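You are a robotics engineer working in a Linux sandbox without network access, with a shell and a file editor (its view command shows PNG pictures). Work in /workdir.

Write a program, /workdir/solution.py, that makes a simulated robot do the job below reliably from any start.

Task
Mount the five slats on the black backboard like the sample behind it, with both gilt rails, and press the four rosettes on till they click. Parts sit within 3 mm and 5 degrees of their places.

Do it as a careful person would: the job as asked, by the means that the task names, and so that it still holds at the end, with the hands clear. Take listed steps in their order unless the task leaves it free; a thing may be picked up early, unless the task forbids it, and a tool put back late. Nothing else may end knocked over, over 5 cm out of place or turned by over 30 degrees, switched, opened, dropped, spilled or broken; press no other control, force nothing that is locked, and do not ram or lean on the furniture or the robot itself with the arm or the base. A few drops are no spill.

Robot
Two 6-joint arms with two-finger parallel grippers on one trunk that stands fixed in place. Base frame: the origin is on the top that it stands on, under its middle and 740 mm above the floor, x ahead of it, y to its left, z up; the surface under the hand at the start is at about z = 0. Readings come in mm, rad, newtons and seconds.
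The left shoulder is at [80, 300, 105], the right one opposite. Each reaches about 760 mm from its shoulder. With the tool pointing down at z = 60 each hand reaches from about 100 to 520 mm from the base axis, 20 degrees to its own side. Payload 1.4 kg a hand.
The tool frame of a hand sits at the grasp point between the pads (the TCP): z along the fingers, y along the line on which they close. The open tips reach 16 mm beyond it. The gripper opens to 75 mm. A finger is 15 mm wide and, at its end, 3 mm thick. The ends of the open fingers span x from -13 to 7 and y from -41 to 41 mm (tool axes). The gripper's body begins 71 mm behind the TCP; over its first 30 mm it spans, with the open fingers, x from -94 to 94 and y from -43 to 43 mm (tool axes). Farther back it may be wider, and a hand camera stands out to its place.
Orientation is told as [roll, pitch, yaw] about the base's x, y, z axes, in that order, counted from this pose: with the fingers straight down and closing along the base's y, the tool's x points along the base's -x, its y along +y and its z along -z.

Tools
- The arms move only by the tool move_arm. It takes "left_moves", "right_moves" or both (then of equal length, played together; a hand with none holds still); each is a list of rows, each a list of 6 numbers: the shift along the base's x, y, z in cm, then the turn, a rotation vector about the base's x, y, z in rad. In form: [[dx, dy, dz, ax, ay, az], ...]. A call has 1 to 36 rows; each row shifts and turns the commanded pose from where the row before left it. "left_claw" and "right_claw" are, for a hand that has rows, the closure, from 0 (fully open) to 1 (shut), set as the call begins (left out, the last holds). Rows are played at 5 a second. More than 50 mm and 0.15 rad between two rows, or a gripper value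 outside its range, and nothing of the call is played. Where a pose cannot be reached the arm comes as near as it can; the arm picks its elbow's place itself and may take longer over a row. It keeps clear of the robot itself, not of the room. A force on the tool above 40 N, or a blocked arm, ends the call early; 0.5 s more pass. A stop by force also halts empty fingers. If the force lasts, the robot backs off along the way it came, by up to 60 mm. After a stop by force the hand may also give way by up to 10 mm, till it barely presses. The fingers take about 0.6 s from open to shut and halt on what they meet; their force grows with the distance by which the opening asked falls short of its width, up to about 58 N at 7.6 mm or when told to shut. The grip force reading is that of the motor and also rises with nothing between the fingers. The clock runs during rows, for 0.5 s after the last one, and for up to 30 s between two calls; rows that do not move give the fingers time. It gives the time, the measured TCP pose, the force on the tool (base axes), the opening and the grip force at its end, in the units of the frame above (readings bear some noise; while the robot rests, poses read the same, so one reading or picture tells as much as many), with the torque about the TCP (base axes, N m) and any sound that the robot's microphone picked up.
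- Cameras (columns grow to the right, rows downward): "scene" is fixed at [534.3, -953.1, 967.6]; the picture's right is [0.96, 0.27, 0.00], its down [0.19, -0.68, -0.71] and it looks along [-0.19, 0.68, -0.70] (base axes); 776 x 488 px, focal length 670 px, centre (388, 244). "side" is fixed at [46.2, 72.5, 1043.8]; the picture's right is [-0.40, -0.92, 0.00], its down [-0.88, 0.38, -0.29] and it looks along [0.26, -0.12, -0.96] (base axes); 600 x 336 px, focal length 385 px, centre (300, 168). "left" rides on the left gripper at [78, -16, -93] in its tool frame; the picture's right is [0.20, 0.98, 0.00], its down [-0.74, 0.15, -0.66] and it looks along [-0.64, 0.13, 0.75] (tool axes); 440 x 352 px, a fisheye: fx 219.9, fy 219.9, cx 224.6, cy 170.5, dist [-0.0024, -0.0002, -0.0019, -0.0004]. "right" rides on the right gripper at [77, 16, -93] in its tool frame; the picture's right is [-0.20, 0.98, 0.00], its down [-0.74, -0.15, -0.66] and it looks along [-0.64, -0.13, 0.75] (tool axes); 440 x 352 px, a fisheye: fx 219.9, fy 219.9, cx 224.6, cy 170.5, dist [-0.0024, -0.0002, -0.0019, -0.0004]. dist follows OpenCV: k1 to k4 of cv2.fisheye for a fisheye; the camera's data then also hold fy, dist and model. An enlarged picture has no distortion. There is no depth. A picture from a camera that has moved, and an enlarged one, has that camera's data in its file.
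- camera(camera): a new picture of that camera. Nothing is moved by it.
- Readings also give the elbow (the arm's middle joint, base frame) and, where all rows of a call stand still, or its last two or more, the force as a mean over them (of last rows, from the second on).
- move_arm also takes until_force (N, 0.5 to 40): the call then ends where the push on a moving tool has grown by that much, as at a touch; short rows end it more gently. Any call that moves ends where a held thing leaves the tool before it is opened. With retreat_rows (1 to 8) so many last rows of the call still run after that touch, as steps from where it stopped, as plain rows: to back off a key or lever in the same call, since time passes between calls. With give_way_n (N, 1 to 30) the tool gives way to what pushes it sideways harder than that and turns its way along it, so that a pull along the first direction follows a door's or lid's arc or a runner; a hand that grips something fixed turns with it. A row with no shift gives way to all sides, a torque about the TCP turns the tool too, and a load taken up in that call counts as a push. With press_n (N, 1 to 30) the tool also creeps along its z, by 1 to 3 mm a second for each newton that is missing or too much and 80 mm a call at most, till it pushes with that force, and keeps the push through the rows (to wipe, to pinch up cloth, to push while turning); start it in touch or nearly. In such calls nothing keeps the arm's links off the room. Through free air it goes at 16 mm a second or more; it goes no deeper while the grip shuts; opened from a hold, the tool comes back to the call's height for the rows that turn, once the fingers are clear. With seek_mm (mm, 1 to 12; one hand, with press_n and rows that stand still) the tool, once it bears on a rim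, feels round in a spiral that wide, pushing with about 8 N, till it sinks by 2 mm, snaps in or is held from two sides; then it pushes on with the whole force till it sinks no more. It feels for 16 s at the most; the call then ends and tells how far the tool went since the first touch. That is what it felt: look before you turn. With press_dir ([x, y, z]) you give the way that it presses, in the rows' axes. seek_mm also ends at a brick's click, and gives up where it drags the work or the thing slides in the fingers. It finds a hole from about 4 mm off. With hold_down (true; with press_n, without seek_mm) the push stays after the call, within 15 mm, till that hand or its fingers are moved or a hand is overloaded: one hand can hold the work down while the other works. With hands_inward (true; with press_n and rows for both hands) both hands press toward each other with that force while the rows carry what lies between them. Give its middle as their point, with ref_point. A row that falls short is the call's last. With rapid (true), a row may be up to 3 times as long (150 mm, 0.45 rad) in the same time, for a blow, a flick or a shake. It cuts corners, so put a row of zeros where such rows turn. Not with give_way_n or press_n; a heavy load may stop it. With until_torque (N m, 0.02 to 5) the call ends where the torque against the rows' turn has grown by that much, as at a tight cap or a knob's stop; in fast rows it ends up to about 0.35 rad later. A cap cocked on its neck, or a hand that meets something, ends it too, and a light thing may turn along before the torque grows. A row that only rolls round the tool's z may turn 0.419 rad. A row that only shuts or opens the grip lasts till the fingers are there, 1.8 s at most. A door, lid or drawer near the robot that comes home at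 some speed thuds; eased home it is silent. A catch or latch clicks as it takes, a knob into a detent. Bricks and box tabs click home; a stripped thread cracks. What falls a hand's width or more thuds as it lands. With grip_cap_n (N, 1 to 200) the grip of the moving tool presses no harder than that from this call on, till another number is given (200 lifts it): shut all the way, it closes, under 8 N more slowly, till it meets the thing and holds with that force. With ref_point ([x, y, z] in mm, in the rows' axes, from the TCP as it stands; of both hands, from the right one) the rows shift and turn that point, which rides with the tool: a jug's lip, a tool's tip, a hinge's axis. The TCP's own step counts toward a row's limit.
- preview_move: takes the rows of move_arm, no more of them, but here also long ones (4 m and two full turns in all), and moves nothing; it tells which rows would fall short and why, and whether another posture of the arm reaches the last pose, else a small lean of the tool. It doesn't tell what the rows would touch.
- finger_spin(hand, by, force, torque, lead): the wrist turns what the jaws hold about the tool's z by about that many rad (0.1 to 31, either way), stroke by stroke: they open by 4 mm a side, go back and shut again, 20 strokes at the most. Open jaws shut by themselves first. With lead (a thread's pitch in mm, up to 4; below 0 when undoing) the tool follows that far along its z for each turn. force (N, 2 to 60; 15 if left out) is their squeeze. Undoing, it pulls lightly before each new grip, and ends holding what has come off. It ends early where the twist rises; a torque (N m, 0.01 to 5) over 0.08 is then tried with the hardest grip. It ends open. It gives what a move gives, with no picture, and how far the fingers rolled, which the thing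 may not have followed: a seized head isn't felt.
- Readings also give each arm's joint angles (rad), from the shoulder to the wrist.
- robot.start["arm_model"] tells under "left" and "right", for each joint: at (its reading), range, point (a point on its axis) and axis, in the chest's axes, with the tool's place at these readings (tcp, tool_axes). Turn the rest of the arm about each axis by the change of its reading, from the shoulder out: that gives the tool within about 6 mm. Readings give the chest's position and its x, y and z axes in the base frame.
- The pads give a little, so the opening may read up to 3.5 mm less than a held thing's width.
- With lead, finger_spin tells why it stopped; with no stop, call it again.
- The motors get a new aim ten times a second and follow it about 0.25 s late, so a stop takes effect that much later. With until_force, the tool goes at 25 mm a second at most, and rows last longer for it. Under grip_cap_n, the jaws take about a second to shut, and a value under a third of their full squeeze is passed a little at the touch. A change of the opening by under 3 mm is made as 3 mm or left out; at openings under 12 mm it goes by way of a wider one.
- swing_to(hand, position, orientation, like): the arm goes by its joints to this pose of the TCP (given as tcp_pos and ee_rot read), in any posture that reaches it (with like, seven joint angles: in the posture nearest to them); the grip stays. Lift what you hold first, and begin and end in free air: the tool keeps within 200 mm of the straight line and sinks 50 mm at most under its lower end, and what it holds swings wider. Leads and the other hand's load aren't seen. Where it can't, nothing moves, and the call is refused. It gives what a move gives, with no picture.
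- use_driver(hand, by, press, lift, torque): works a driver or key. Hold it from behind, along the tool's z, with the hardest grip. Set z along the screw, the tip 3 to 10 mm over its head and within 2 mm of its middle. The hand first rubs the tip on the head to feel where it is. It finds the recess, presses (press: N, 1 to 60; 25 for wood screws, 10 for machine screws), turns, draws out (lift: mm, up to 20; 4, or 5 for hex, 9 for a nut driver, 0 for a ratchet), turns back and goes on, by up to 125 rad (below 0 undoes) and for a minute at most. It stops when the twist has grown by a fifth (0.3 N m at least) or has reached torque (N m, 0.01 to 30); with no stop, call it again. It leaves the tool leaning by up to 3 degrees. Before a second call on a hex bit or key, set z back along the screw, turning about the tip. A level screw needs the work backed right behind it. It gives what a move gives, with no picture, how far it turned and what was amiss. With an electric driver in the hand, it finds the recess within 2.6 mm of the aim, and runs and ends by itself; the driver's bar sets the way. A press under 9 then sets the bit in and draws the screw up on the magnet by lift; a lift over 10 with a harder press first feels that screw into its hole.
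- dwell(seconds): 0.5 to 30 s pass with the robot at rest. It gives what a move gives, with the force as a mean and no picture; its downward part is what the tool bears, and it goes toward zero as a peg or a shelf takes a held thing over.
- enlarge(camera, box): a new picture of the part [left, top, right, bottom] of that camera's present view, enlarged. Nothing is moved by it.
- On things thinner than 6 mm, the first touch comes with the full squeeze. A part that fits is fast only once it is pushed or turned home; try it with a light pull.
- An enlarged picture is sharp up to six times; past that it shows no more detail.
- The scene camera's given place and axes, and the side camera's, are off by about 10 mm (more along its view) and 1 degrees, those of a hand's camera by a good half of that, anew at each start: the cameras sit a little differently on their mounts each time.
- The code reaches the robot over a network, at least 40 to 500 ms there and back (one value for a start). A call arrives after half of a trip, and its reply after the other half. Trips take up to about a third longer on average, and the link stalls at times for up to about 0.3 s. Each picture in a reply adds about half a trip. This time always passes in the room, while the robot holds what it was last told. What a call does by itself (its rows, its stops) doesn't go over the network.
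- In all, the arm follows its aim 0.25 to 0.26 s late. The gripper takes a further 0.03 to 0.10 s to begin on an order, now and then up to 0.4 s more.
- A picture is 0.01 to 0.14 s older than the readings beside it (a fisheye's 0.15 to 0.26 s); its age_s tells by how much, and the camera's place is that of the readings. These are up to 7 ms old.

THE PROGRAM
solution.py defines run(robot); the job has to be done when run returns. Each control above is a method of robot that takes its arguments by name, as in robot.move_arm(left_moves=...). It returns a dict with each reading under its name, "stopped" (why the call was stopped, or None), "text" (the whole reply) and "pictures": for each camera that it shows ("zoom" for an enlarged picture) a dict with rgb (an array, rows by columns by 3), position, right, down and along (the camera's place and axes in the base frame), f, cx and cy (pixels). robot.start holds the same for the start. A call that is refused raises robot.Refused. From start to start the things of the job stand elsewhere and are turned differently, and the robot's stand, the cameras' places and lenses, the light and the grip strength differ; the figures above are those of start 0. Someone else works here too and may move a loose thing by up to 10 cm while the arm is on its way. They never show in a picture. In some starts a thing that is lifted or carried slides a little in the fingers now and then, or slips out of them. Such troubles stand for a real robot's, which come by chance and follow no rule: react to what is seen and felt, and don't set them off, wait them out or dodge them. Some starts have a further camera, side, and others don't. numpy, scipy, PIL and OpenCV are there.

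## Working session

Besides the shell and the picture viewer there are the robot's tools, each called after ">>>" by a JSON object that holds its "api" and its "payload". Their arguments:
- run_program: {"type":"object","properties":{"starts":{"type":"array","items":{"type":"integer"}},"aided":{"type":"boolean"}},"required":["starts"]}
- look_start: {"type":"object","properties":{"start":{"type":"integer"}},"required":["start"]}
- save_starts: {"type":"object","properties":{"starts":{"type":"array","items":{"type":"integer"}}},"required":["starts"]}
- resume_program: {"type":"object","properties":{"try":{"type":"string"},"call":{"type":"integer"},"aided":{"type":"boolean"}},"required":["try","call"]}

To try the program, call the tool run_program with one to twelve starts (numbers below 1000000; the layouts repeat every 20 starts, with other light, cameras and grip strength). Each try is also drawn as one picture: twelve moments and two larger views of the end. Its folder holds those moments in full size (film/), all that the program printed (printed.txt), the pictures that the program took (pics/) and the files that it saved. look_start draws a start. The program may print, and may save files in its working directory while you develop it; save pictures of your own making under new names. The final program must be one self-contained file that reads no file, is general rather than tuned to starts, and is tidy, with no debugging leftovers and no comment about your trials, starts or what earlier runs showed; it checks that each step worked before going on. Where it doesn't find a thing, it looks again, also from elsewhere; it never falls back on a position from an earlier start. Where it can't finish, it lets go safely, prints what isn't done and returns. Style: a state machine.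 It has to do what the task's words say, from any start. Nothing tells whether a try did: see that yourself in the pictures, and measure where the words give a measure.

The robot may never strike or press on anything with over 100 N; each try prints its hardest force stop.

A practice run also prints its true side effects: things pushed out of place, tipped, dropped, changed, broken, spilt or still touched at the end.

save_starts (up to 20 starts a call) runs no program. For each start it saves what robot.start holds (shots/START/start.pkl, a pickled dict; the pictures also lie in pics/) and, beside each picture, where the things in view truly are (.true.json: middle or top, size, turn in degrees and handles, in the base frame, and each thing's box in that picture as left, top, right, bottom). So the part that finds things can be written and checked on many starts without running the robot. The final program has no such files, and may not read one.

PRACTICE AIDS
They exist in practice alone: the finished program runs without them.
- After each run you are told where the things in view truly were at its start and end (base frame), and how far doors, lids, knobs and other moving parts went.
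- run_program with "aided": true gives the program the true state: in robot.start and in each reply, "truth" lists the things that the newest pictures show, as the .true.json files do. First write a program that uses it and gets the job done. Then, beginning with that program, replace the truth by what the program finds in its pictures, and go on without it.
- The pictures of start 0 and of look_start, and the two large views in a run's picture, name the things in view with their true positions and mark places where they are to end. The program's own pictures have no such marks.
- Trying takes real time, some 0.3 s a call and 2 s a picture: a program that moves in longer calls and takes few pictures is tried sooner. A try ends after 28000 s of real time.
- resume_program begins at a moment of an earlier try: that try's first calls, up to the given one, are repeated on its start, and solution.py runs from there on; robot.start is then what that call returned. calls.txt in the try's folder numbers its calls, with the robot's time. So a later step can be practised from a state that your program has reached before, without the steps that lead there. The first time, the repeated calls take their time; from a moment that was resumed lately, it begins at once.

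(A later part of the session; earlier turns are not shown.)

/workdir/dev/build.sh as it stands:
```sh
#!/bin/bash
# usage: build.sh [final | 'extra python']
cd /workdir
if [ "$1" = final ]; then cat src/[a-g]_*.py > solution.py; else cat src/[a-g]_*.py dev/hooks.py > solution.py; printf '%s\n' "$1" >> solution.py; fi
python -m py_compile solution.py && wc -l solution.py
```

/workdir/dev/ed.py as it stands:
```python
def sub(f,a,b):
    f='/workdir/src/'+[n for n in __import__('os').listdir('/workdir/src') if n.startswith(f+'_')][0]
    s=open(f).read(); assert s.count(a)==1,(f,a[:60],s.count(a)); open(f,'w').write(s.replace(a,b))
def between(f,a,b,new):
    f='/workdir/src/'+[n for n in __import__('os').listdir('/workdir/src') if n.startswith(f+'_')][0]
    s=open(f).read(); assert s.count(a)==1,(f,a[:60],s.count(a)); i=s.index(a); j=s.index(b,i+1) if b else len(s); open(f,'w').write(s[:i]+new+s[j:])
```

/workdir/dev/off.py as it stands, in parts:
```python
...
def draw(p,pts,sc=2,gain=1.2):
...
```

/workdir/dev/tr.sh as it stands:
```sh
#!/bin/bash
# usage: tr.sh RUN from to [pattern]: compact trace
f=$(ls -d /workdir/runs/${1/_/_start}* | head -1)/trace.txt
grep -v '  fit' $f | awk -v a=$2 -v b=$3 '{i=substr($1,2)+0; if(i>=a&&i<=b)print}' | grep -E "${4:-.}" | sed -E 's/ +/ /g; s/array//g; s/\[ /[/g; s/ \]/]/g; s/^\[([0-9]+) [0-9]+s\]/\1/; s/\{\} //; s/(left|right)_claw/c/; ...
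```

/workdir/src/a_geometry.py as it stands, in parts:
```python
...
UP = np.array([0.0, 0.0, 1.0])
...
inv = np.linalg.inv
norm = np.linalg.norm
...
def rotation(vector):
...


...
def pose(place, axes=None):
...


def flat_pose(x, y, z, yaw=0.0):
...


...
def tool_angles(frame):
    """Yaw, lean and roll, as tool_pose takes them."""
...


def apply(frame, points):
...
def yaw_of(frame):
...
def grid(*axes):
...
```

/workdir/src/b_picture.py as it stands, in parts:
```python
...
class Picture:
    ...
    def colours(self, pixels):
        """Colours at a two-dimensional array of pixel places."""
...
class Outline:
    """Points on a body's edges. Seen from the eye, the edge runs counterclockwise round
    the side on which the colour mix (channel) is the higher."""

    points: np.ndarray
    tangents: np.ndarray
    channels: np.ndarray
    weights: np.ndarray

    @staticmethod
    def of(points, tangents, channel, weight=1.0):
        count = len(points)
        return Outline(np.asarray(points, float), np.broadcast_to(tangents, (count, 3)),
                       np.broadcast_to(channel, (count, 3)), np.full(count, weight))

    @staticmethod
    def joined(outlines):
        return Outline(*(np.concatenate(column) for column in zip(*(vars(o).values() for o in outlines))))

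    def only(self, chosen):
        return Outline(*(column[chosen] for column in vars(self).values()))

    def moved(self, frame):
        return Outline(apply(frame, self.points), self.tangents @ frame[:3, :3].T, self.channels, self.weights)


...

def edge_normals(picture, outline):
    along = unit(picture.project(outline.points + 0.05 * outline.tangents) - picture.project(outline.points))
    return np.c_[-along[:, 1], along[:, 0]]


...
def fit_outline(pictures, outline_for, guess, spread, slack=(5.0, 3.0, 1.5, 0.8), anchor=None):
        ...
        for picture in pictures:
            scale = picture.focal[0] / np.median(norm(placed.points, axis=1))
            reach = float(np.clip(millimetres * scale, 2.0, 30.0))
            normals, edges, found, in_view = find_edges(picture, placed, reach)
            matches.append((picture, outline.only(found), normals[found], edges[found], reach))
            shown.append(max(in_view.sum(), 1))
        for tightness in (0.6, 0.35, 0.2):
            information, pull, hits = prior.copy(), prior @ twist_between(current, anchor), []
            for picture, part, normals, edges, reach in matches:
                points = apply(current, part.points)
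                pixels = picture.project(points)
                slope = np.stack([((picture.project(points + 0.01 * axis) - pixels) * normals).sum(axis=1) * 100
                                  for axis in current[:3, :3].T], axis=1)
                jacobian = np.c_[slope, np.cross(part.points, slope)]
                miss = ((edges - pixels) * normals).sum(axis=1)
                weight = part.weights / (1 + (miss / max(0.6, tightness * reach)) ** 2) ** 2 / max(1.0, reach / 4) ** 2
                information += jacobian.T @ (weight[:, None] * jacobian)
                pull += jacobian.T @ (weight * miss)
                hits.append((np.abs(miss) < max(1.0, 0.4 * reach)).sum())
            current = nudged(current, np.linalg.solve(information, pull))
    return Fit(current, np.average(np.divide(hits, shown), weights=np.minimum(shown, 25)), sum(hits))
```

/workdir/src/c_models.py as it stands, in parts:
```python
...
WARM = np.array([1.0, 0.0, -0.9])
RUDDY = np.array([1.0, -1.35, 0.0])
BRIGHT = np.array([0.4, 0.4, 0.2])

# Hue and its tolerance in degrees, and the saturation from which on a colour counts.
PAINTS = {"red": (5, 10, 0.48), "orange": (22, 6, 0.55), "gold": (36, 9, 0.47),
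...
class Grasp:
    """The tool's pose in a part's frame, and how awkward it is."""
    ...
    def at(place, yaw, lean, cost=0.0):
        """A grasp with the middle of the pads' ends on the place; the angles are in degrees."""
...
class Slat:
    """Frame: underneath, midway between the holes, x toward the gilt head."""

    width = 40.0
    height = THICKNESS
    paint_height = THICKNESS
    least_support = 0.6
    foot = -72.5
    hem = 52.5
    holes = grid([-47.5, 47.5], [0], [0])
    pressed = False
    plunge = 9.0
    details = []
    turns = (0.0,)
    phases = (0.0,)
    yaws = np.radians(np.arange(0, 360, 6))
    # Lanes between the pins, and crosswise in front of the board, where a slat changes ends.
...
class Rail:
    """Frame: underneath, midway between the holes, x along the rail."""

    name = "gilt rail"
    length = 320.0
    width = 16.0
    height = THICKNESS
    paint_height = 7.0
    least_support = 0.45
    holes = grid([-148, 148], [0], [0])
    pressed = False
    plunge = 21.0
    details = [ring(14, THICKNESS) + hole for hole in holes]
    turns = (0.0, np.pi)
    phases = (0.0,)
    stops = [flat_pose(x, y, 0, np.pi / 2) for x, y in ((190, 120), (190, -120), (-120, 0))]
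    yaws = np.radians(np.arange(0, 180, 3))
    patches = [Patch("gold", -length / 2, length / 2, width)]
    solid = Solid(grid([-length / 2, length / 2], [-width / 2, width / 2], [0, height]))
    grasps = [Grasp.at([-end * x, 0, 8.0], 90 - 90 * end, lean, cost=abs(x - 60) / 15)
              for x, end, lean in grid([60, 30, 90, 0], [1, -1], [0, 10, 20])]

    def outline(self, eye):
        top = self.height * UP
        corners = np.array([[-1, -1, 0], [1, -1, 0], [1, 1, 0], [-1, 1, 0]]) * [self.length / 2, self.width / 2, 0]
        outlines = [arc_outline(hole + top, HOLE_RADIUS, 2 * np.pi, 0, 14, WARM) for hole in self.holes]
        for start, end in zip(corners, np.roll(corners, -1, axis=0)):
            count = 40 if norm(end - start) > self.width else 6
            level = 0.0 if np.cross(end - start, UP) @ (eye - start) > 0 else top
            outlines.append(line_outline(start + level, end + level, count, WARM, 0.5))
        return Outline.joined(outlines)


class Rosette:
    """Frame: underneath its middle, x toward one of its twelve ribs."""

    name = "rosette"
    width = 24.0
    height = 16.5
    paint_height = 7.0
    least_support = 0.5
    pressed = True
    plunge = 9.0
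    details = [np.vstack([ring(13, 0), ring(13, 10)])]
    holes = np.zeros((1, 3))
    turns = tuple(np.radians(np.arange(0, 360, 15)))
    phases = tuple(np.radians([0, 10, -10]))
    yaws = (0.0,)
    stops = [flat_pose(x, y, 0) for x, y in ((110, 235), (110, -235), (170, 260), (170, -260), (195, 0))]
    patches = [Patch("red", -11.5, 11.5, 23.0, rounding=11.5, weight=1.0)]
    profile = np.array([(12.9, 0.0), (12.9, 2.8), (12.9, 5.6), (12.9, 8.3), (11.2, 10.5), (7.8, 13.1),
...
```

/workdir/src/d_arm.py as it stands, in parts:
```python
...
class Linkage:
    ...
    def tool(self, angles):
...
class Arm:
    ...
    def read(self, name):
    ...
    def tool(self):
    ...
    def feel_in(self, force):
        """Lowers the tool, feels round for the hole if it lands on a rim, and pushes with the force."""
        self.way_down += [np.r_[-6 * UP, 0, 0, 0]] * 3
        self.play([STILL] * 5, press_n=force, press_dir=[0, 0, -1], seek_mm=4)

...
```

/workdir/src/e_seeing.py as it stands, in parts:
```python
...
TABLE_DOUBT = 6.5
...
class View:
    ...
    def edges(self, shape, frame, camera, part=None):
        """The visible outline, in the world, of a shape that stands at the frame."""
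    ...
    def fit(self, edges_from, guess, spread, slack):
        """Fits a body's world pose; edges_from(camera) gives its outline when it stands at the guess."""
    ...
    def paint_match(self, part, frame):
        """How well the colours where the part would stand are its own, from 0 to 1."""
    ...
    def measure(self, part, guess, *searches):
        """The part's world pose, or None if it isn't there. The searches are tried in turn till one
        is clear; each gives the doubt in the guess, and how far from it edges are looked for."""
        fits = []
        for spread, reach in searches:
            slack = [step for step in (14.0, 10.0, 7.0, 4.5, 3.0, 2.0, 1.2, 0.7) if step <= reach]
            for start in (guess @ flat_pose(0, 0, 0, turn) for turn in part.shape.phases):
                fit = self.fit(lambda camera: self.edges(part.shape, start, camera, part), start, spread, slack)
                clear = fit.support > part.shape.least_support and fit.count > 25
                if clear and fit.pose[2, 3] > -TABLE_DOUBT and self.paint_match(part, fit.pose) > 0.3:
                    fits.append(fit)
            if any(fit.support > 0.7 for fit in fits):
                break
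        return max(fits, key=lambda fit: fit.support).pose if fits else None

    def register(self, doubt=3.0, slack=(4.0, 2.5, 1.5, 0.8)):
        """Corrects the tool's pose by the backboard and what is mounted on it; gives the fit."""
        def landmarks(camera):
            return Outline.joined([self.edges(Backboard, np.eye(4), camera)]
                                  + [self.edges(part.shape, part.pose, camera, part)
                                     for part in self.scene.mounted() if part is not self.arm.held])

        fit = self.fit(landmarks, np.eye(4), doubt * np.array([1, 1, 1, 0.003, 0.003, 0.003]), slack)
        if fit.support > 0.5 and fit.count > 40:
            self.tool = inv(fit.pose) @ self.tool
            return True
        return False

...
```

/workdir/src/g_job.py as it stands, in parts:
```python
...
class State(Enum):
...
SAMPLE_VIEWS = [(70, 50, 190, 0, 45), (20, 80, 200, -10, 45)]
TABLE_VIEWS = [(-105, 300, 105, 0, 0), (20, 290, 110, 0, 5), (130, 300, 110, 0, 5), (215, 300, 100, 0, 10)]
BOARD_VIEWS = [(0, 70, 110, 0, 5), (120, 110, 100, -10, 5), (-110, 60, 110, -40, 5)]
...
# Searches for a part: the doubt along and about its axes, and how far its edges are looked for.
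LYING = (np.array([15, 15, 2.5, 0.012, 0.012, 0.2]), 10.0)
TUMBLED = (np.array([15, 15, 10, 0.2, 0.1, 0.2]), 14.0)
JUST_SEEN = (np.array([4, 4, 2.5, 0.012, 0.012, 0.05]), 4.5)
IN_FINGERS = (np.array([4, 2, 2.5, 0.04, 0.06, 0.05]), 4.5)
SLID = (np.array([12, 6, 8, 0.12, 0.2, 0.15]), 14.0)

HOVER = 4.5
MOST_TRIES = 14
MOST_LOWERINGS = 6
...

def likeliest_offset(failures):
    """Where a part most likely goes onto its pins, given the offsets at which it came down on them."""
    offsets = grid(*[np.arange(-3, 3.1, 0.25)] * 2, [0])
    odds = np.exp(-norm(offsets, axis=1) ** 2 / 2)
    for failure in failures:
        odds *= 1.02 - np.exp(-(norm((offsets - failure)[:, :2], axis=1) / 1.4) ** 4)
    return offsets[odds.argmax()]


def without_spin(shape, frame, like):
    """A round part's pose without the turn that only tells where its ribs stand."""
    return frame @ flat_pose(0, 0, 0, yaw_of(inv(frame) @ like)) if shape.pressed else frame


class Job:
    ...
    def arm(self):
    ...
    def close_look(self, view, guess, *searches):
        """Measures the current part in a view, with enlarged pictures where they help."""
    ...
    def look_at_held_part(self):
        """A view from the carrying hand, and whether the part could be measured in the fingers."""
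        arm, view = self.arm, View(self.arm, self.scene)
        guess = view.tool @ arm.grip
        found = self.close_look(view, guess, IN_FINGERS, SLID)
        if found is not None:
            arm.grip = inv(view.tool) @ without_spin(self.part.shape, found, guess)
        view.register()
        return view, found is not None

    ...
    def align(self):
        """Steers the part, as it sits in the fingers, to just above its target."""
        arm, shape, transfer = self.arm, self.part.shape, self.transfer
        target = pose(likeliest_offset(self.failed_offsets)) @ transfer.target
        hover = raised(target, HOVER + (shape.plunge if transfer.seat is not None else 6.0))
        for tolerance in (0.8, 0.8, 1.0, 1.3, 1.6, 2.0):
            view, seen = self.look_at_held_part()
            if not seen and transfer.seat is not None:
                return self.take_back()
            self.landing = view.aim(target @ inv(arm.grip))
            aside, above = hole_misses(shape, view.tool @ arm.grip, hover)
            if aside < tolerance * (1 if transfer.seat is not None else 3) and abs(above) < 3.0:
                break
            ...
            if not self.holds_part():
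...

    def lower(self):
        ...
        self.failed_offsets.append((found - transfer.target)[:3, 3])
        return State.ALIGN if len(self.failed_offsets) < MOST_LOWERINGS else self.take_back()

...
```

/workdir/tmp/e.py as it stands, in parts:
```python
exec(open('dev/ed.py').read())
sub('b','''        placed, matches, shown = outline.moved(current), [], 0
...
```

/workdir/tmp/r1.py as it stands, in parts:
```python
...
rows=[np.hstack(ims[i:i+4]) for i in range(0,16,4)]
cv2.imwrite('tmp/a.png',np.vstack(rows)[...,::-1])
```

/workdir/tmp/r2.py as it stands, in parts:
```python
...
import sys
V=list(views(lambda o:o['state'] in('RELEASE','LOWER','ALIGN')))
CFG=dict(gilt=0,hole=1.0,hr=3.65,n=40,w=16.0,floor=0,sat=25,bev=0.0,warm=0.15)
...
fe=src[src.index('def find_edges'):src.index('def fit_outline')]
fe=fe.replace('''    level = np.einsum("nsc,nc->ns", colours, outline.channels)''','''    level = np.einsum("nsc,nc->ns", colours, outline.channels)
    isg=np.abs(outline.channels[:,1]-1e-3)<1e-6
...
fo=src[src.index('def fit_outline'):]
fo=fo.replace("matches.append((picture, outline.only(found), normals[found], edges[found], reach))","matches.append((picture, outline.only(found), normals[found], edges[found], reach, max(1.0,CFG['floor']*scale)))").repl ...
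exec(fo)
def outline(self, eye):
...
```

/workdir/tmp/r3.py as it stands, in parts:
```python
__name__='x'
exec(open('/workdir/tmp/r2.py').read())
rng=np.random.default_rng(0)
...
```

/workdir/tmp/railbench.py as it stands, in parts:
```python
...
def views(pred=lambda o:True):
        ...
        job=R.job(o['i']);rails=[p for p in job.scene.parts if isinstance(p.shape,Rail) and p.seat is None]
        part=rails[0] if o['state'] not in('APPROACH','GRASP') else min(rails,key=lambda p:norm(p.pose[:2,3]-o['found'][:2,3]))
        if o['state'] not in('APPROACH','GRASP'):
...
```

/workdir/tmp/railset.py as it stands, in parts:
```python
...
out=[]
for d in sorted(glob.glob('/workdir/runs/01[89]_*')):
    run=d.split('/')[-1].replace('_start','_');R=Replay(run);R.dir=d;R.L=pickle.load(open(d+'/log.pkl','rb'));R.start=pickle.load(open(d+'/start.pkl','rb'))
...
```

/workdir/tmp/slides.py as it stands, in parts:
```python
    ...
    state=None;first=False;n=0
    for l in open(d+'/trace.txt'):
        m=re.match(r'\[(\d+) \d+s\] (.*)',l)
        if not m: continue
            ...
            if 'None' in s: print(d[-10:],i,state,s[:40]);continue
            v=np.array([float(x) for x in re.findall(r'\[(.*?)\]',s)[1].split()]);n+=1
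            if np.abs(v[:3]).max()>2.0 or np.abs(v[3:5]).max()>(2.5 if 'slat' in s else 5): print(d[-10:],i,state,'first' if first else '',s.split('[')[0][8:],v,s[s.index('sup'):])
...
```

```bash
cd /workdir && cat > tmp/r4.py <<'E'
__name__='x'
src0=open('/workdir/tmp/r2.py').read().replace("('RELEASE','LOWER','ALIGN')","('APPROACH','GRASP')")
exec(src0)
import re
rows=[]
for d in sorted(glob.glob('/workdir/runs/01[89]_*')):
    state=None
    for l in open(d+'/trace.txt'):
        m=re.match(r'\[(\d+) \d+s\] (.*)',l)
        if not m: continue
        s=m[2].strip();w=s.split()[0]
        if w.isupper(): state=w
        if s.startswith('measure') and state in('GRASP',) and 'None' not in s and 'rail' not in s:
            v=np.array([float(x) for x in re.findall(r'\[(.*?)\]',s)[0].split()])
            if abs(v[2])<8: rows.append(np.r_['slat' in s,v])
rows=np.array(rows)
for k in(1,0):
    r=rows[rows[:,0]==k];print('slat' if k else 'rosette',len(r),r[:,3:6].mean(0),r[:,3:6].std(0),np.abs(r[:,3:6]).max(0))
def lying(spread):
    out={}
    for o,job,part,v in V:
        g=o['found']
        if abs(g[2,3])>10: continue
        g=flat_pose(*g[:2,3],0,yaw_of(g))
        f=v.fit(lambda c:v.edges(part.shape,g,c,part),g,spread,[7,4.5,3,2,1.2,.7])
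        t=apply(inv(f.pose),v.tool[:3,3])*[1,0,0]
        out.setdefault((o['run'],v.arm.hand[0],round(g[1,3]/200)),[]).append((apply(f.pose,t)[2],np.degrees(np.arcsin(f.pose[2,0])),f.support))
    return out
res=[]
res.append(lying(np.array([4,4,2.5,0.012,0.012,0.05])))
CFG.update(n=80,floor=0.2);res.append(lying(np.array([4,4,2.5,0.003,0.003,0.05])))
CFG.update(gilt=1,hole=.1);res.append(lying(np.array([4,4,2.5,0.003,0.003,0.05])))
res.append(lying(np.array([4,4,2.5,0.003,0.02,0.05])))
np.set_printoptions(precision=1)
for k in res[0]: print(k,' | '.join(str(np.array(r[k])[:3,0]) for r in res),np.array(res[3][k])[:3,1],np.array(res[2][k])[:3,2]*100)
E
time python tmp/r4.py
```

```text
slat 70 [-0.26 -0.02 -0.03] [0.86 0.26 0.26] [2.43 0.81 0.92]
rosette 75 [-1.34 -0.05  0.15] [1.42 0.31 0.23] [4.07 0.92 0.78]
('018_1', 'l', 1) [-0.1 -0.2  0. ] | [-0.1 -0.1  0.2] | [1.1 1.  0.8] | [1.3 0.9 0.7] [-0.2  0.1  0.1] [ 99.   96.2 100. ]
('018_1', 'r', -1) [-2.3 -1.1 -1.1] | [-2.9 -1.3 -1.3] | [-1.1 -1.  -1. ] | [-1.6 -1.1 -1.4] [-0.5 -0.1 -0.3] [88.7 99.1 98.2]
('018_3', 'r', -1) [0.  0.6] | [-3.8  0.4] | [-0.5  0.1] | [-1.2 -0.6] [-0.6 -0.7] [87.1 82.3]
('018_3', 'l', 1) [-0.2  0.  -0.1] | [-0.3  0.1 -0.1] | [-0.4 -0.  -0.4] | [-0.6 -0.4 -0.9] [0.3 0.5 0.5] [96.7 92.6 92.4]
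('019_11', 'l', 1) [-1.  -0.8 -0.7] | [-2.4 -0.6 -0.4] | [-0.6  0.2  0.3] | [-0.7  0.   0.1] [0.6 0.3 0.5] [97.6 98.6 99.2]
('019_11', 'r', -1) [1.3 0.6] | [1.4 0.7] | [3.1 2. ] | [3.1 1.8] [-0.1 -0.2] [97.  99.6]
('019_13', 'r', -1) [-3.9 -1.6 -1.5] | [-4.8 -1.7 -1.7] | [-2.4 -1.5 -1.8] | [-2.1 -1.6 -1.8] [ 0.4 -0.1  0. ] [82.6 83.3 82.2]
('019_13', 'l', 1) [ 0.6 -1.4] | [-3.7 -1. ] | [-0.5 -0.8] | [-0.7 -1. ] [0.7 0.4] [81.5 95.4]
('019_15', 'l', 1) [-1.7 -0.6 -0.8] | [-2.2 -0.8 -1. ] | [-0.3 -0.4 -1. ] | [-0.1 -0.2 -0.8] [-0.1 -0.2 -0.2] [100.   99.1  97.8]
('019_15', 'r', -1) [-1.  -1.1] | [-1.5 -1.5] | [-0.7 -0.6] | [-0.3 -0.7] [-0.4 -0.3] [93.6 90.3]
('019_2', 'r', -1) [-1.1 -3.  -3.6] | [-2.1 -4.5 -5.8] | [ 0.4  0.  -0.8] | [ 0.3 -0.2 -0.9] [-0.  -0.2 -0.1] [99.3 95.2 94.5]
('019_2', 'l', 1) [-1.8 -1.1 -1.1] | [-2.  -1.3 -1.2] | [-1.9 -1.3 -1.3] | [-1.8 -1.2 -1.4] [-0.2 -0.1  0.1] [96.9 95.6 96.6]
('019_7', 'l', 1) [-0.5 -0.9] | [-0.7 -0.9] | [-0.4 -0.8] | [-0.5 -1.1] [0.1 0.3] [98.6 93.1]
('019_7', 'r', -1) [-1.9 -1.1] | [-2.2 -1.3] | [-2.4 -1.5] | [-2.3 -1.6] [ 0.1 -0.1] [94.9 94.9]
('019_8', 'l', 1) [-0.2 -0.4 -0.9] | [-0.2 -0.2 -0.6] | [1.5 1.3 0.5] | [1.4 1.2 0.4] [0.1 0.2 0.2] [97.7 91.2 93.1]
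('019_8', 'r', -1) [-1.1 -0.5 -0.2] | [-1.7 -0.6 -1.8] | [-0.  -0.3 -0. ] | [-0.4 -0.8 -0.3] [-0.5 -0.5 -0.6] [87.7 91.9 86.5]
real	0m11.173s
user	0m10.025s
sys	0m1.195s
```

```bash
cd /workdir && cat > tmp/r5.py <<'E'
__name__='x'
exec(open('/workdir/tmp/r2.py').read().replace("o['state'] in('RELEASE','LOWER','ALIGN')","(o['run'],o['i']) in(('019_8',282),('019_2',253),('019_7',198))"))
CFG.update(n=80,floor=0.2,gilt=1,hole=0.3)
ims=[]
for o,job,part,v in V:
    g=o['found'];g=flat_pose(np.sign(g[0,3])*47.5,0,32,np.sign(yaw_of(g))*np.pi/2)
    f=v.fit(lambda c:v.edges(part.shape,g,c,part),g,np.array([4,2,1,.003,.003,.05]),[4.5,3,2,1.2,.7])
    pts=apply(inv(v.camera),v.edges(part.shape,f.pose,v.camera,part).points)
    print(P(f.pose),f.support)
    ims.append(np.hstack([cv2.resize(draw(p,pts,2 if p.fisheye is not None else 1.6),(600 if p.fisheye is not None else 480,480),interpolation=cv2.INTER_AREA) for p in v.pictures]))
cv2.imwrite('tmp/a.png',np.vstack(ims)[...,::-1])
E
python tmp/r5.py
```

```text
[48.49 -0.11 31.64 -0.01  0.02 90.11] 0.4333333333333333
[-46.26  -0.73  31.07  -0.03   0.06  90.33] 0.8086895355875088
[47.45  0.58 31.56 -0.    0.03 90.16] 0.49049890677797653
```

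View /workdir/tmp/a.png

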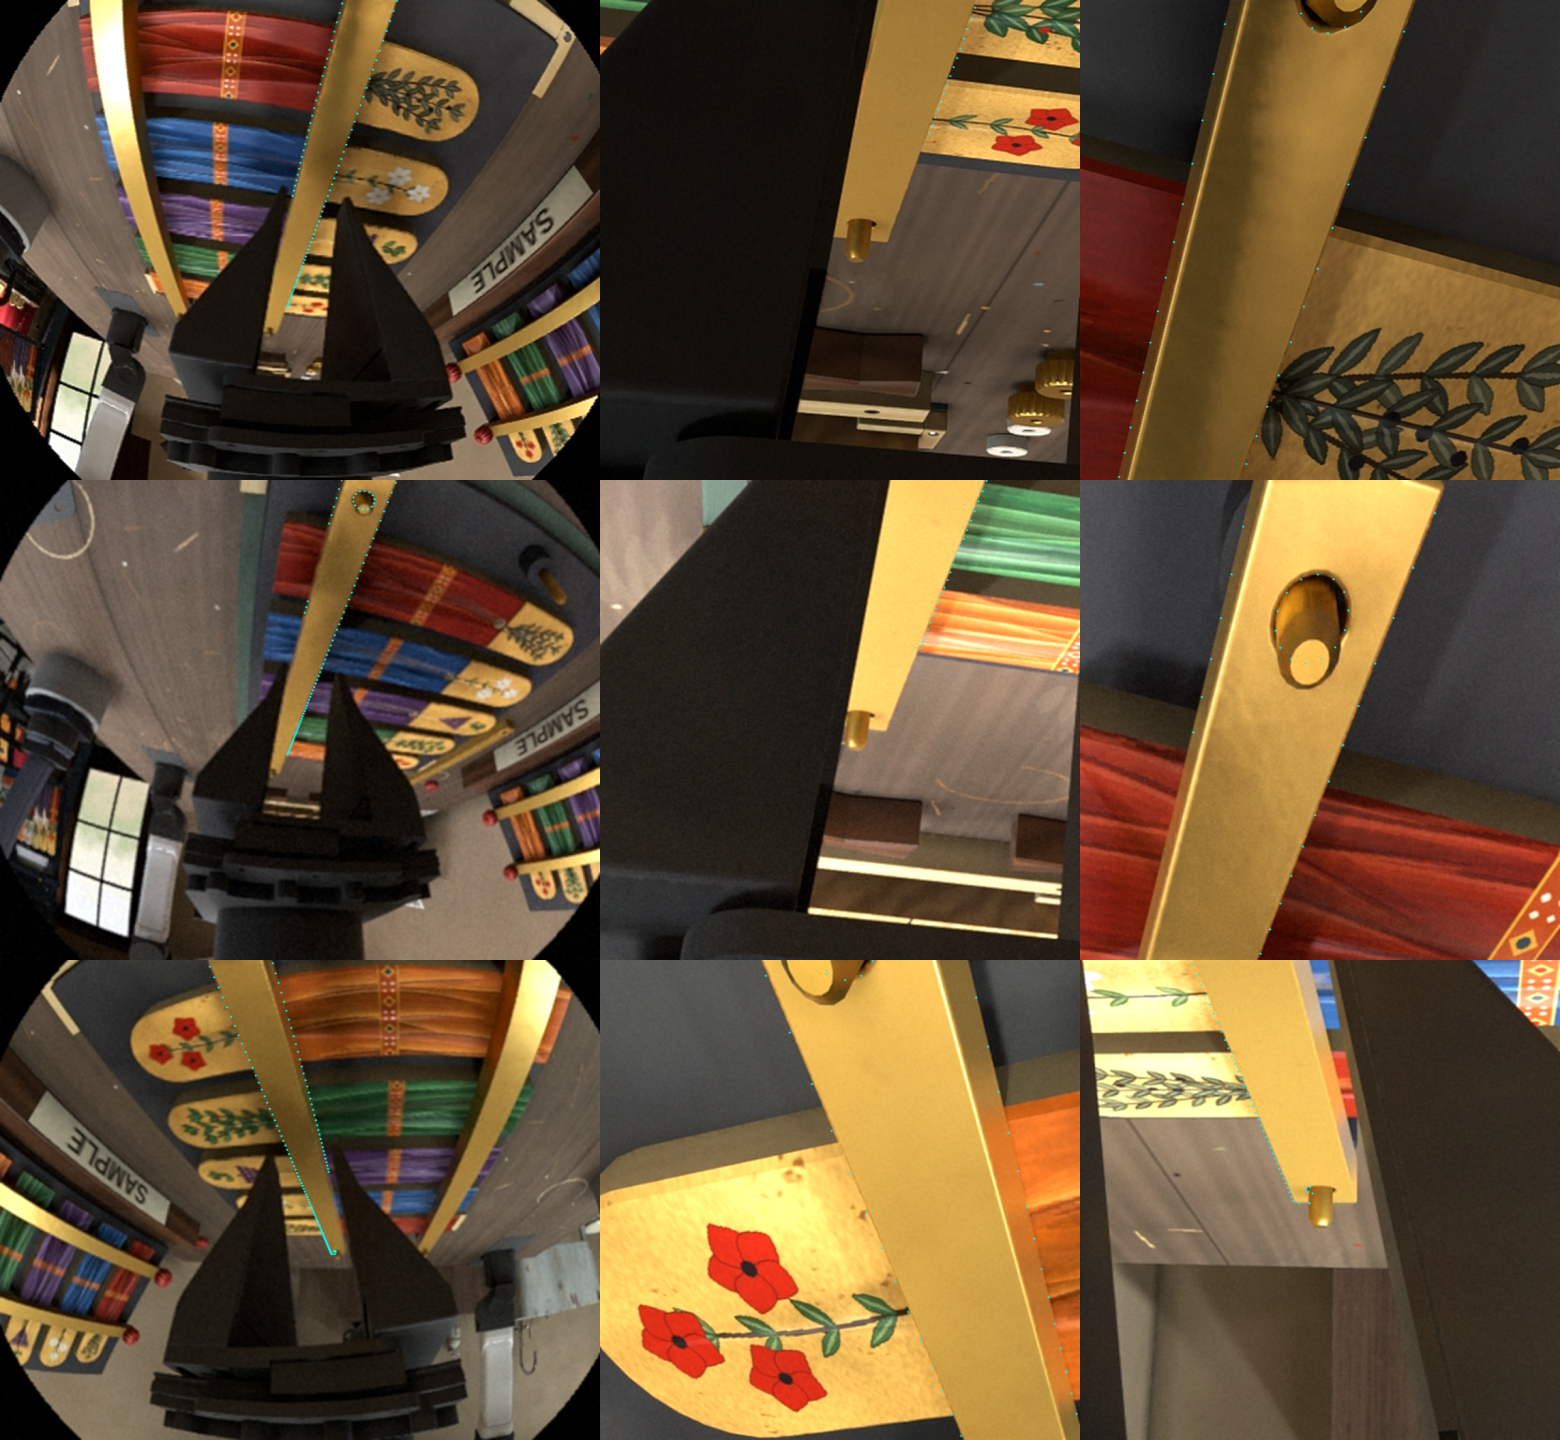

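```bash
cd /workdir && cp -r src tmp/src_v019 && cat > tmp/e1.py <<'E'
exec(open('dev/ed.py').read())
# edge cue
sub('b','''    """Points on a body's edges. Seen from the eye, the edge runs counterclockwise round
    the side on which the colour mix (channel) is the higher."""''','''    """Points on a body's edges. Seen from the eye, the edge runs counterclockwise round the
    side on which the channel, a mix of red, green, blue and perhaps gildedness, is the higher."""''')
sub('b','''np.broadcast_to(channel, (count, 3)), np.full(count, weight))''','''np.broadcast_to(np.r_[channel, 0][:4], (count, 4)), np.full(count, weight))''')
sub('b','''def edge_normals(picture, outline):''','''def gildedness(colours):
    """A measure that is the same for lit and for shaded gold, and zero for other colours."""
    red, green, blue = np.moveaxis(colours, -1, 0)
    return np.clip(np.min([green - 1.3 * blue, 2 * green - 1.1 * red, 2 * red - 1.8 * green], axis=0), 0, 25)


def edge_normals(picture, outline):''')
sub('b','''np.einsum("nsc,nc->ns", colours, outline.channels)''','''np.einsum("nsc,nc->ns", np.dstack([colours, gildedness(colours)]), outline.channels)''')
sub('b','''            matches.append((picture, outline.only(found), normals[found], edges[found], reach))''','''            grain = max(1.0, 0.2 * scale)
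            matches.append((picture, outline.only(found), normals[found], edges[found], reach, grain))''')
sub('b','''edges, reach in matches:''','''edges, reach, grain in matches:''')
sub('b','''                weight = part.weights / (1 + (miss / max(0.6, tightness * reach)) ** 2) ** 2 / max(1.0, reach / 4) ** 2
''','''                weight = part.weights / (1 + (miss / max(0.6 * grain, tightness * reach)) ** 2) ** 2
                weight /= max(grain, reach / 4) ** 2
''')
sub('c','''BRIGHT = np.array([0.4, 0.4, 0.2])
''','''BRIGHT = np.array([0.4, 0.4, 0.2])
GILT = np.r_[0.15 * WARM, 1.0]
''')
sub('c','''2 * np.pi, 0, 14, WARM) for hole in self.holes]''','''2 * np.pi, 0, 14, WARM, 0.3) for hole in self.holes]''')
sub('c','''count = 40 if''','''count = 70 if''')
sub('c','''end + level, count, WARM, 0.5))''','''end + level, count, GILT, 0.5))''')
sub('c','''    least_support = 0.45
''','''    least_support = 0.38
    # Only one end shows while it is held, which tells little of its height and slant.
    doubt_in_fingers = (4, 2, 0.3, 0.002, 0.002, 0.05)
''')
sub('c','''    least_support = 0.6
''','''    least_support = 0.6
    doubt_in_fingers = (4, 2, 2.5, 0.04, 0.06, 0.05)
''')
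sub('c','''    least_support = 0.5
''','''    least_support = 0.5
    doubt_in_fingers = (4, 2, 2.5, 0.04, 0.06, 0.05)
''')
sub('c','''    grasps = [Grasp.at([-end * x, 0, 8.0], 90 - 90 * end, lean, cost=abs(x - 60) / 15)
              for x, end, lean in grid([60, 30, 90, 0], [1, -1], [0, 10, 20])]''','''    # The camera sees the nearer hole only from a grasp close to it.
    grasps = [Grasp.at([-end * x, 0, 8.0], 90 - 90 * end, lean, cost=abs(x - 80) / 10 + 10 * (x < 60))
              for x, end, lean in grid([80, 68, 95, 40, 0], [1, -1], [0, 10, 20])]''')
between('e','''        fits = []
        for spread''','''    def register(''','''        best, bar = None, part.shape.least_support
        for spread, reach in searches:
            slack = [step for step in (14.0, 10.0, 7.0, 4.5, 3.0, 2.0, 1.2, 0.7) if step <= reach]
            for start in (guess @ flat_pose(0, 0, 0, turn) for turn in part.shape.phases):
                fit = self.fit(lambda camera: self.edges(part.shape, start, camera, part), start, spread, slack)
                clear = fit.support > bar and fit.count > 25 and fit.pose[2, 3] > -TABLE_DOUBT
                if clear and self.paint_match(part, fit.pose) > 0.3:
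                    best, bar = fit.pose, fit.support
            if bar > 0.75:
                break
            # A wider search has to do markedly better than a narrower one.
            bar += 0.08 * (best is not None)
        return best

''')
sub('g','''LYING = (np.array([15, 15, 2.5, 0.012, 0.012, 0.2]), 10.0)
TUMBLED = (np.array([15, 15, 10, 0.2, 0.1, 0.2]), 14.0)
JUST_SEEN = (np.array([4, 4, 2.5, 0.012, 0.012, 0.05]), 4.5)
IN_FINGERS = (np.array([4, 2, 2.5, 0.04, 0.06, 0.05]), 4.5)
SLID = (np.array([12, 6, 8, 0.12, 0.2, 0.15]), 14.0)
''','''JUST_SEEN = ((4, 4, 2, 0.006, 0.006, 0.05), 4.5)
LYING = ((15, 15, 2, 0.006, 0.006, 0.2), 10.0)
TUMBLED = ((15, 15, 10, 0.2, 0.1, 0.2), 14.0)
SLID = ((12, 6, 8, 0.12, 0.2, 0.15), 14.0)
''')
sub('g','''self.close_look(view, guess, IN_FINGERS, SLID)''','''self.close_look(view, guess, (self.part.shape.doubt_in_fingers, 4.5), SLID)''')
E
python tmp/e1.py && cat tmp/plan.py && dev/sum.sh 019_2 | tail -9 | cut -c1-400 && W=200 dev/tr.sh 019_2 335 400 | grep -v register
```

```text
exec(open('dev/off.py').read())
import json
def layout(s):
    T={}
    for f in glob.glob(f'shots/{s}/pics/*.true.json'):
        for t in json.load(open(f))['things']: T[(t['name'],tuple(t['centre']))]=t
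    return list(T.values())
def make(s,stand=243):
    st=pickle.load(open(f'shots/{s}/start.pkl','rb'));job=Job(types.SimpleNamespace(start=st));T=layout(s)
    g=lambda n:[t['centre'] for t in T if n in t['name']]
    y=(g('blue slat')[0][1]+g('purple slat')[0][1])/2
    b=([t for t in T if 'backboard' in t['name']]+[dict(centre=[279 if min(c[0] for c in g('rail'))<460 else 329,min([-62,-12,37,88],key=lambda v:abs(v-y-4))],yaw=-90)])[0]
    W=flat_pose(*b['centre'][:2],0,np.radians(b['yaw']+90))@pose([-33.5,0,0])
    for a in job.arms: a.base=inv(W)
    job.scene.sample=pose([stand,0,0])
    rng=np.random.default_rng(s);order=list(rng.permutation(list(Slat.lengths)))
    def fr(t,dx=0): return inv(W)@flat_pose(*t['centre'][:2],0,np.radians(t['yaw']+90))@pose([dx,0,0])
    slats=[]
    for c,seat in zip(order,Backboard.slat_seats()):
        t=[t for t in T if c+' slat' in t['name']][0];slats.append(Part(Slat(c),[seat],fr(t,72.5-Slat.lengths[c]/2)))
    job.scene.parts=sorted(slats,key=lambda p:-abs(p.seats[0][1,3]))+[Part(Rail(),Backboard.rail_seats(),fr(t)@flat_pose(0,0,0,np.pi/2)) for t in T if 'rail' in t['name']]+[Part(Rosette(),Backboard.rosette_seats(),fr(t)) for t in T if 'rosette' in t['name']]
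    return job,b,[t['name'] for t in T]
if __name__=='__main__':
  for s in map(int,sys.argv[1:]):
    job,b,names=make(s);out=[];t0=time.time()
    for p in job.scene.parts:
        for k in range(4):
            t=Planner(job.arms,job.scene,p).next_transfer()
            if t is None: out.append(f'{p.shape.name[:4]} NONE at {P(p.pose)[:2].round()}');p.pose=None;break
            a=np.degrees(tool_angles(p.pose@t.grasp.pose))
            out.append(f'{p.shape.name[:4]}{"" if t.seat is not None else "~"} {t.arm.hand[0]}{t.cost:.0f}'+(f'[{p.pose[0,3]:.0f},{p.pose[1,3]:.0f} y{a[0]:.0f} l{a[1]:.0f}]' if t.cost>8 else ''))
            p.pose=t.target
            if t.seat is not None: p.seat=t.seat;break
    print(s,b['centre'][:2],b['yaw'],'; '.join(out),f'{time.time()-t0:.0f}s',flush=True)
258 rosette L(274,262 y30 l10)->(-48,-148 y-75) c1.0: Ap G C Al.. Lo<snap> Re!
278 rosette R(277,-272 y-75 l-0)->(48,-148 y-0) c0.1: Ap G C Al... Lo. Al.... Lo. Al... Lo<snap> Re!
328 rosette R(319,-224 y0 l20)->(-48,148 y75) c9.2: Ap G C Al... Lo. Al...... Lo. Al...... Lo. Al...... Lo. Al...... Lo. Al...... Lo. C Alr.r.r.r. Lo Rer
479 rosette R(326,-230 y75 l37)->(195,0 y90)~ c3.8: Ap G C Al.r.r.r. Lo Re
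508 rosette L(199,3 y-75 l10)->(48,148 y-0) c1.4: Ap G C Al.... Lo<snap> Re!
535 rosette L(333,203 y-75 l44)->(170,260 y-0)~ c15.0: Ap G C Alr.r. Lo Rer
561 rosette L(174,260 y75 l0)->(-48,148 y0) c0.1: Ap G C Al.. Lo<snap> Re!
584 INSPECT?.?.?..
591 FINISH end 1470s
335 mv r 3 {'c': 1.0} [574.0, -176.4, 28.5] w 22.3 F [1.3, 0.3, 0.4] 
335 CARRY rosette
336 mv r 10 [388.3, -176.6, 94.8] w 22.3 F [3.1, 0.6, 1.1] 
337 mv r 36 [183.2, 203.4, 102.4] w 22.3 F [-0.8, -2.1, -1.2] 
337 ALIGN rosette
339 measure rosette [-44.3 149.1 66.3 0.9 -1.7 62.0] d [0.3 -0.4 0.4 0.7 -1.3 -12.8] paint 98 sup [75, 86, 91]
339 misses [2.5 -1.0 9.0]
340 mv r 20 [180.8, 206.1, 96.4] w 22.3 F [-0.9, -3.8, -1.2] 
342 measure rosette [-47.5 151.6 61.1 0.4 -0.4 62.] d [-0.0 0.0 0.1 0.3 -0.1 -12.8] paint 99 sup [75, 88, 90]
342 misses [0.8 0.6 3.5]
343 mv r 20 [179.6, 205.3, 91.9] w 22.3 F [-0.1, 1.7, 0.6] 
345 measure rosette [-47.7 150.3 56.8 0.1 -0.0 62.7] d [-0.0 -0.0 0.0 -0.0 -0.0 -12.0] paint 99 sup [76, 86, 87]
345 misses [-0.6 -0.6 -0.6]
345 LOWER rosette
346 mv r 5 {'press_n': 12, 'press_dir': [0, 0, -1], 'seek_mm': 4} [180.5, 203.9, 86.6] w 22.3 F [-0.7, -1.9, 9.9] the right tool went since the first touch: [0.3, 0.1, -0.4]
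348 measure rosette [-47.5 150.1 49.7 2.3 -5.1 62.0] d [0.1 0.0 0.0 0.3 -0.6 -12.6] paint 97 sup [74, 84, 86]
348 misses [-0.8 0.5 10.0]
349 mv r 5 [180.2, 202.0, 87.0] w 22.3 F [-2.2, -7.8, 1.6] 
349 ALIGN rosette
351 measure rosette [-47.0 147.3 50.6 2.1 -4.2 62.6] d [0.0 -0.0 -0.0 0.1 0.0 -12.0] paint 98 sup [77, 86, 89]
351 misses [-1.7 -1.0 -3.6]
352 mv r 20 [180.8, 204.0, 85.9] w 22.3 F [-2.2, -3.9, 3.3] 
354 measure rosette [-46.2 148.5 51.7 -0.2 0.8 62.7] d [-0.0 -0.0 -0.0 -0.0 0.1 -12.0] paint 98 sup [78, 87, 87]
354 misses [-1.6 -1.0 -3.4]
355 mv r 20 [181.1, 203.8, 86.3] w 22.3 F [-1.7, -4.2, 2.5] 
357 measure rosette [-46.5 148.2 51.3 -0.2 0.3 62.5] d [-0.1 0.0 0.1 -0.2 -0.1 -12.1] paint 99 sup [75, 85, 88]
357 misses [-1.5 -1.1 -3.3]
358 mv r 20 [182.2, 203.5, 86.6] w 22.3 F [-1.3, -1.0, 3.0] 
360 measure rosette [-45.3 147.9 51.7 -0.5 0.3 62.8] d [0.0 -0.0 -0.0 -0.0 0.0 -12.1] paint 99 sup [75, 86, 87]
360 misses [-0.6 -1.5 -3.3]
361 mv r 20 [184.6, 202.9, 86.8] w 22.3 F [-0.6, -1.8, 1.8] 
363 measure rosette [-43.0 147.4 51.7 -0.6 0.2 62.9] d [0.0 -0.0 -0.0 0.0 -0.0 -11.7] paint 99 sup [74, 83, 86]
363 misses [1.9 -2.1 -3.3]
364 mv r 20 [184.3, 204.0, 87.0] w 22.3 F [0.1, 0.0, 2.2] 
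366 measure rosette [-42.6 148.3 52.2 -0.4 -0.1 62.6] d [0.1 -0.0 -0.0 0.0 -0.1 -11.8] paint 99 sup [74, 83, 85]
366 misses [3.1 -1.4 -3.4]
367 mv r 20 [182.8, 204.5, 87.2] w 22.3 F [-0.1, -0.5, 1.1] 
367 LOWER rosette
368 mv r 5 {'press_n': 12, 'press_dir': [0, 0, -1], 'seek_mm': 4} [181.1, 204.6, 86.1] w 22.3 F [-0.5, -2.3, 10.0] the right tool went since the first touch: [0.0, -0.1, -0.3]
370 measure rosette [-45.4 149.8 50.2 0.0 -3.7 63.4] d [0.0 0.0 -0.0 0.2 0.0 -11.9] paint 98 sup [74, 83, 86]
370 misses [3.3 -0.6 9.8]
371 mv r 5 [181.2, 204.1, 86.7] w 22.3 F [-1.7, -8.0, 2.0] 
371 ALIGN rosette
373 measure rosette [-46.4 149.8 51.3 0.0 -3.0 63.0] d [0.0 0.0 -0.0 0.1 -0.1 -11.8] paint 98 sup [76, 83, 84]
373 misses [2.3 -0.8 -3.4]
374 mv r 20 [180.8, 205.6, 86.2] w 22.3 F [1.1, 2.4, 6.7] 
376 measure rosette [-46.8 150.5 51.8 -1.2 0.8 85.8] d [-0.0 0.2 -0.0 -0.7 0.4 10.8] paint 99 sup [76, 84, 84]
376 misses [0.3 -0.9 -3.2]
377 mv r 20 [181.5, 205.5, 86.3] w 22.3 F [1.3, 3.0, 5.9] 
379 measure rosette [-46.1 150.2 51.2 0.3 0.3 62.6] d [-0.1 -0.2 0.1 0.3 -0.1 -12.3] paint 98 sup [73, 85, 87]
379 misses [2.2 -1.0 -3.3]
380 mv r 20 [180.6, 205.7, 86.7] w 22.3 F [0.9, 0.6, 4.3] 
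382 measure rosette [-46.0 150.3 52.2 -0.3 -0.2 63.0] d [0.0 -0.0 -0. 0.2 -0.0 -11.8] paint 99 sup [75, 83, 86]
382 misses [2.1 -0.9 -3.2]
383 mv r 20 [179.3, 205.4, 86.6] w 22.3 F [-0.3, -4.0, 0.5] 
385 measure rosette [-47.5 149.7 52.3 -0.0 0.3 62.6] d [-0.0 0.0 0.0 0.0 0.0 -12.1] paint 99 sup [77, 85, 88]
385 misses [0.5 -1.2 -3.1]
386 mv r 20 [176.2, 206.0, 86.6] w 22.3 F [0.2, -2.0, 1.9] 
388 measure rosette [-50.8 151.1 52.4 0.0 0.0 63.4] d [0.1 -0.0 -0.0 0.0 -0.1 -11.9] paint 99 sup [76, 85, 87]
388 misses [-2.8 -0.5 -3.2]
389 mv r 20 [176.8, 205.0, 86.9] w 22.3 F [-0.1, -1.3, 0.5] 
389 LOWER rosette
390 mv r 5 {'press_n': 12, 'press_dir': [0, 0, -1], 'seek_mm': 4} [176.6, 204.9, 85.7] w 22.3 F [-0.7, -2.4, 10.3] the right tool went since the first touch: [0.4, 0.2, -0.3]
392 measure rosette [-50.9 150.4 50.6 1.8 -2.1 63.3] d [0.1 0.0 -0.0 0.4 -0.3 -12.1] paint 99 sup [75, 85, 88]
392 misses [-2.8 -0.6 9.9]
393 mv r 5 [178.3, 204.9, 86.2] w 22.3 F [-1.3, -5.3, 3.1] 
393 ALIGN rosette
395 measure rosette [-49.7 149.8 50.8 1.4 -1.3 63.8] d [-0.0 -0.0 0.0 -0.1 -0.1 -11.5] paint 98 sup [75, 85, 87]
395 misses [-3.2 -0.1 -3.5]
396 mv r 20 [178.9, 205.4, 85.7] w 22.3 F [-1.7, -5.2, 3.0] 
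398 measure rosette [-48.4 150.2 52.2 0.1 0.5 62.9] d [-0.0 0.0 0.0 0.0 0.1 -11.9] paint 99 sup [75, 85, 89]
398 misses [-3.3 -0.2 -3.2]
399 mv r 20 [179.7, 204.8, 85.9] w 22.3 F [-1.1, -0.3, 4.2] 
```

```bash
cd /workdir && cat > tmp/e2.py <<'E'
exec(open('dev/ed.py').read())
sub('d','''        self.way_down += [np.r_[-6 * UP, 0, 0, 0]] * 3
''','')
between('g','def likeliest_offset','def without_spin','''def likeliest_offset(failures, facing):
    """Where a part most likely goes onto its pins, given the offsets at which it came down on them.
    The camera is least sure of its place in the direction in which the hand faces."""
    offsets = grid(*[np.arange(-3, 3.1, 0.25)] * 2, [0])
    odds = np.exp(-norm(offsets @ rotation(facing * UP) / [1.3, 0.85, 1], axis=1) ** 2 / 2)
    for failure in failures:
        odds *= 1.02 - np.exp(-(norm((offsets - failure)[:, :2], axis=1) / 1.4) ** 4)
    return offsets[odds.argmax()]


''')
sub('g','likeliest_offset(self.failed_offsets))','likeliest_offset(self.failed_offsets, tool_angles(arm.tool)[0]))')
sub('g','return State.ALIGN if len(self.failed_offsets) < MOST_LOWERINGS','return State.CARRY if len(self.failed_offsets) < MOST_LOWERINGS')
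sub('g','HOVER = 4.5','HOVER = 5.0')
sub('g','TABLE_VIEWS = [(-105, 300, 105, 0, 0)','TABLE_VIEWS = [(-95, 310, 105, 0, 0)')
E
python tmp/e2.py && python tmp/plan.py 0 1 2 3 4 5 6 7 8 9 10 11 12 13 14 15 16 17 18 19 2>&1 | cut -c1-420
```

```text
Still running in the background as job /tmp/bash_jobs.1000/0b93467cfc38 (pid 4782).
```

```bash
cd /workdir && cut -c1-330 /tmp/bash_jobs.1000/0b93467cfc38/stdout; cat /tmp/bash_jobs.1000/0b93467cfc38/stderr; dev/build.sh ""
```

```text
0 [329, -12] -90 purp r5; blue l2; oran l3; red  r3; gree l7; gilt l1; gilt r0; rose l0; rose l2; rose~ r4; rose r0; rose r2 26s
1 [279, 37] -90 oran l2; gree l2; red  r5; purp r3; blue l3; gilt l0; gilt r1; rose~ l8[308,193 y-86 l44]; rose l0; rose l0; rose~ r4; rose r0; rose r2 34s
2 [279, 37] -90 purp r4; blue l8; oran l3; red  r3; gree l3; gilt l1; gilt r0; rose~ l23[348,193 y-67 l44]; rose l0; rose l1; rose~ r4; rose r0; rose r2 36s
3 [329, -12] -90 oran l2; red  r2; purp r5; gree~ l0; gree r3; blue l4; gilt l1; gilt r0; rose l6; rose l2; rose r2; rose r0 29s
4 [329.0, -62.0] -90.0 purp r2; gree~ l2; gree r2; oran l4; blue r13[-69,209 y-4 l20]; red  r3; gilt l0; gilt r0; rose~ l4; rose l0; rose~ l3; rose l0; rose r4; rose~ r10[318,-199 y61 l44]; rose r0 53s
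5 [329, -12] -90 oran l2; red  r6; gree l3; purp r3; blue l4; gilt l1; gilt r0; rose~ l4; rose l0; rose l2; rose~ r3; rose r0; rose~ r4; rose r2 52s
6 [329.0, -62.0] -90.0 purp r6; blue~ l1; blue r2; oran l4; gree l6; red  r3; gilt l0; gilt r1; rose l2; rose l2; rose~ r4; rose r0; rose r0 35s
7 [329, 88] -90 purp l4; gree l2; red ~ r1; red  l3; blue l3; oran l3; gilt l5; gilt r1; rose l2; rose~ l27[362,201 y-37 l44]; rose l0; rose~ r3; rose r0; rose~ r3; rose l2 50s
8 [329.0, -62.0] -90.0 gree l2; oran~ l1; oran r2; red  r3; purp r3; blue l5; gilt l1; gilt r0; rose~ l10[294,194 y-74 l44]; rose l0; rose l2; rose r0; rose r2 25s
9 [329, 88] -90 oran l2; blue l8; gree l3; purp r6; red  r6; gilt l1; gilt r2; rose~ l4; rose l0; rose l2; rose~ r4; rose r0; rose~ r3; rose l2 57s
10 [329, 88] -90 gree l2; red  r2; purp l6; blue l3; oran l3; gilt l1; gilt r1; rose l0; rose l2; rose~ r8; rose r0; rose~ r3; rose l2 35s
11 [329, -12] -90 blue l2; red  r2; oran l3; gree~ l0; gree r3; purp r3; gilt l0; gilt r1; rose l2; rose l2; rose r2; rose~ r3; rose r0 27s
12 [329, 88] -90 blue l7; red  r4; purp l7; oran l3; gree l3; gilt l0; gilt l2; rose~ l4; rose l0; rose l0; rose r2; rose r2 29s
13 [329, 88] -90 red ~ r1; red  l2; oran l8; purp l6; blue l4; gree l3; gilt l1; gilt r1; rose~ l11[336,206 y-52 l44]; rose l0; rose l0; rose r8; rose r2 35s
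14 [329, -12] -90 oran l2; purp r2; red  r5; blue l5; gree l4; gilt l0; gilt r0; rose l2; rose~ l15[344,198 y-63 l44]; rose l0; rose~ r4; rose r0; rose r2 32s
15 [329, 88] -90 purp~ r0; purp l2; blue l2; red ~ r1; red  l3; oran l3; gree~ l0; gree r6; gilt l0; gilt r2; rose l2; rose l2; rose~ r5; rose~ l3; rose l0; rose~ r3; rose l2 87s
16 [279, 37] -90 red ~ r0; red  l2; purp r2; blue l3; oran l7; gree l3; gilt l0; gilt r0; rose l5; rose~ l3; rose l0; rose r1; rose r0 24s
17 [279.0, -62.0] -90.0 oran l2; gree~ l5; gree r2; red  r3; blue r12[-75,204 y2 l10]; purp r3; gilt l0; gilt r0; rose~ r10[232,141 y3 l37]; rose r0; rose l0; rose~ r4; rose r0; rose r4 42s
18 [329, 88] -90 red ~ r1; red  l2; gree l2; purp l6; oran l3; blue l4; gilt l0; gilt r1; rose~ l4; rose l0; rose l2; rose r0; rose~ r3; rose l2 45s
19 [329, -12] -90 purp r3; gree l2; blue l3; oran l5; red  r3; gilt l0; gilt r3; rose~ l4; rose l0; rose l0; rose r0; rose r2 23s
1746 solution.py
```

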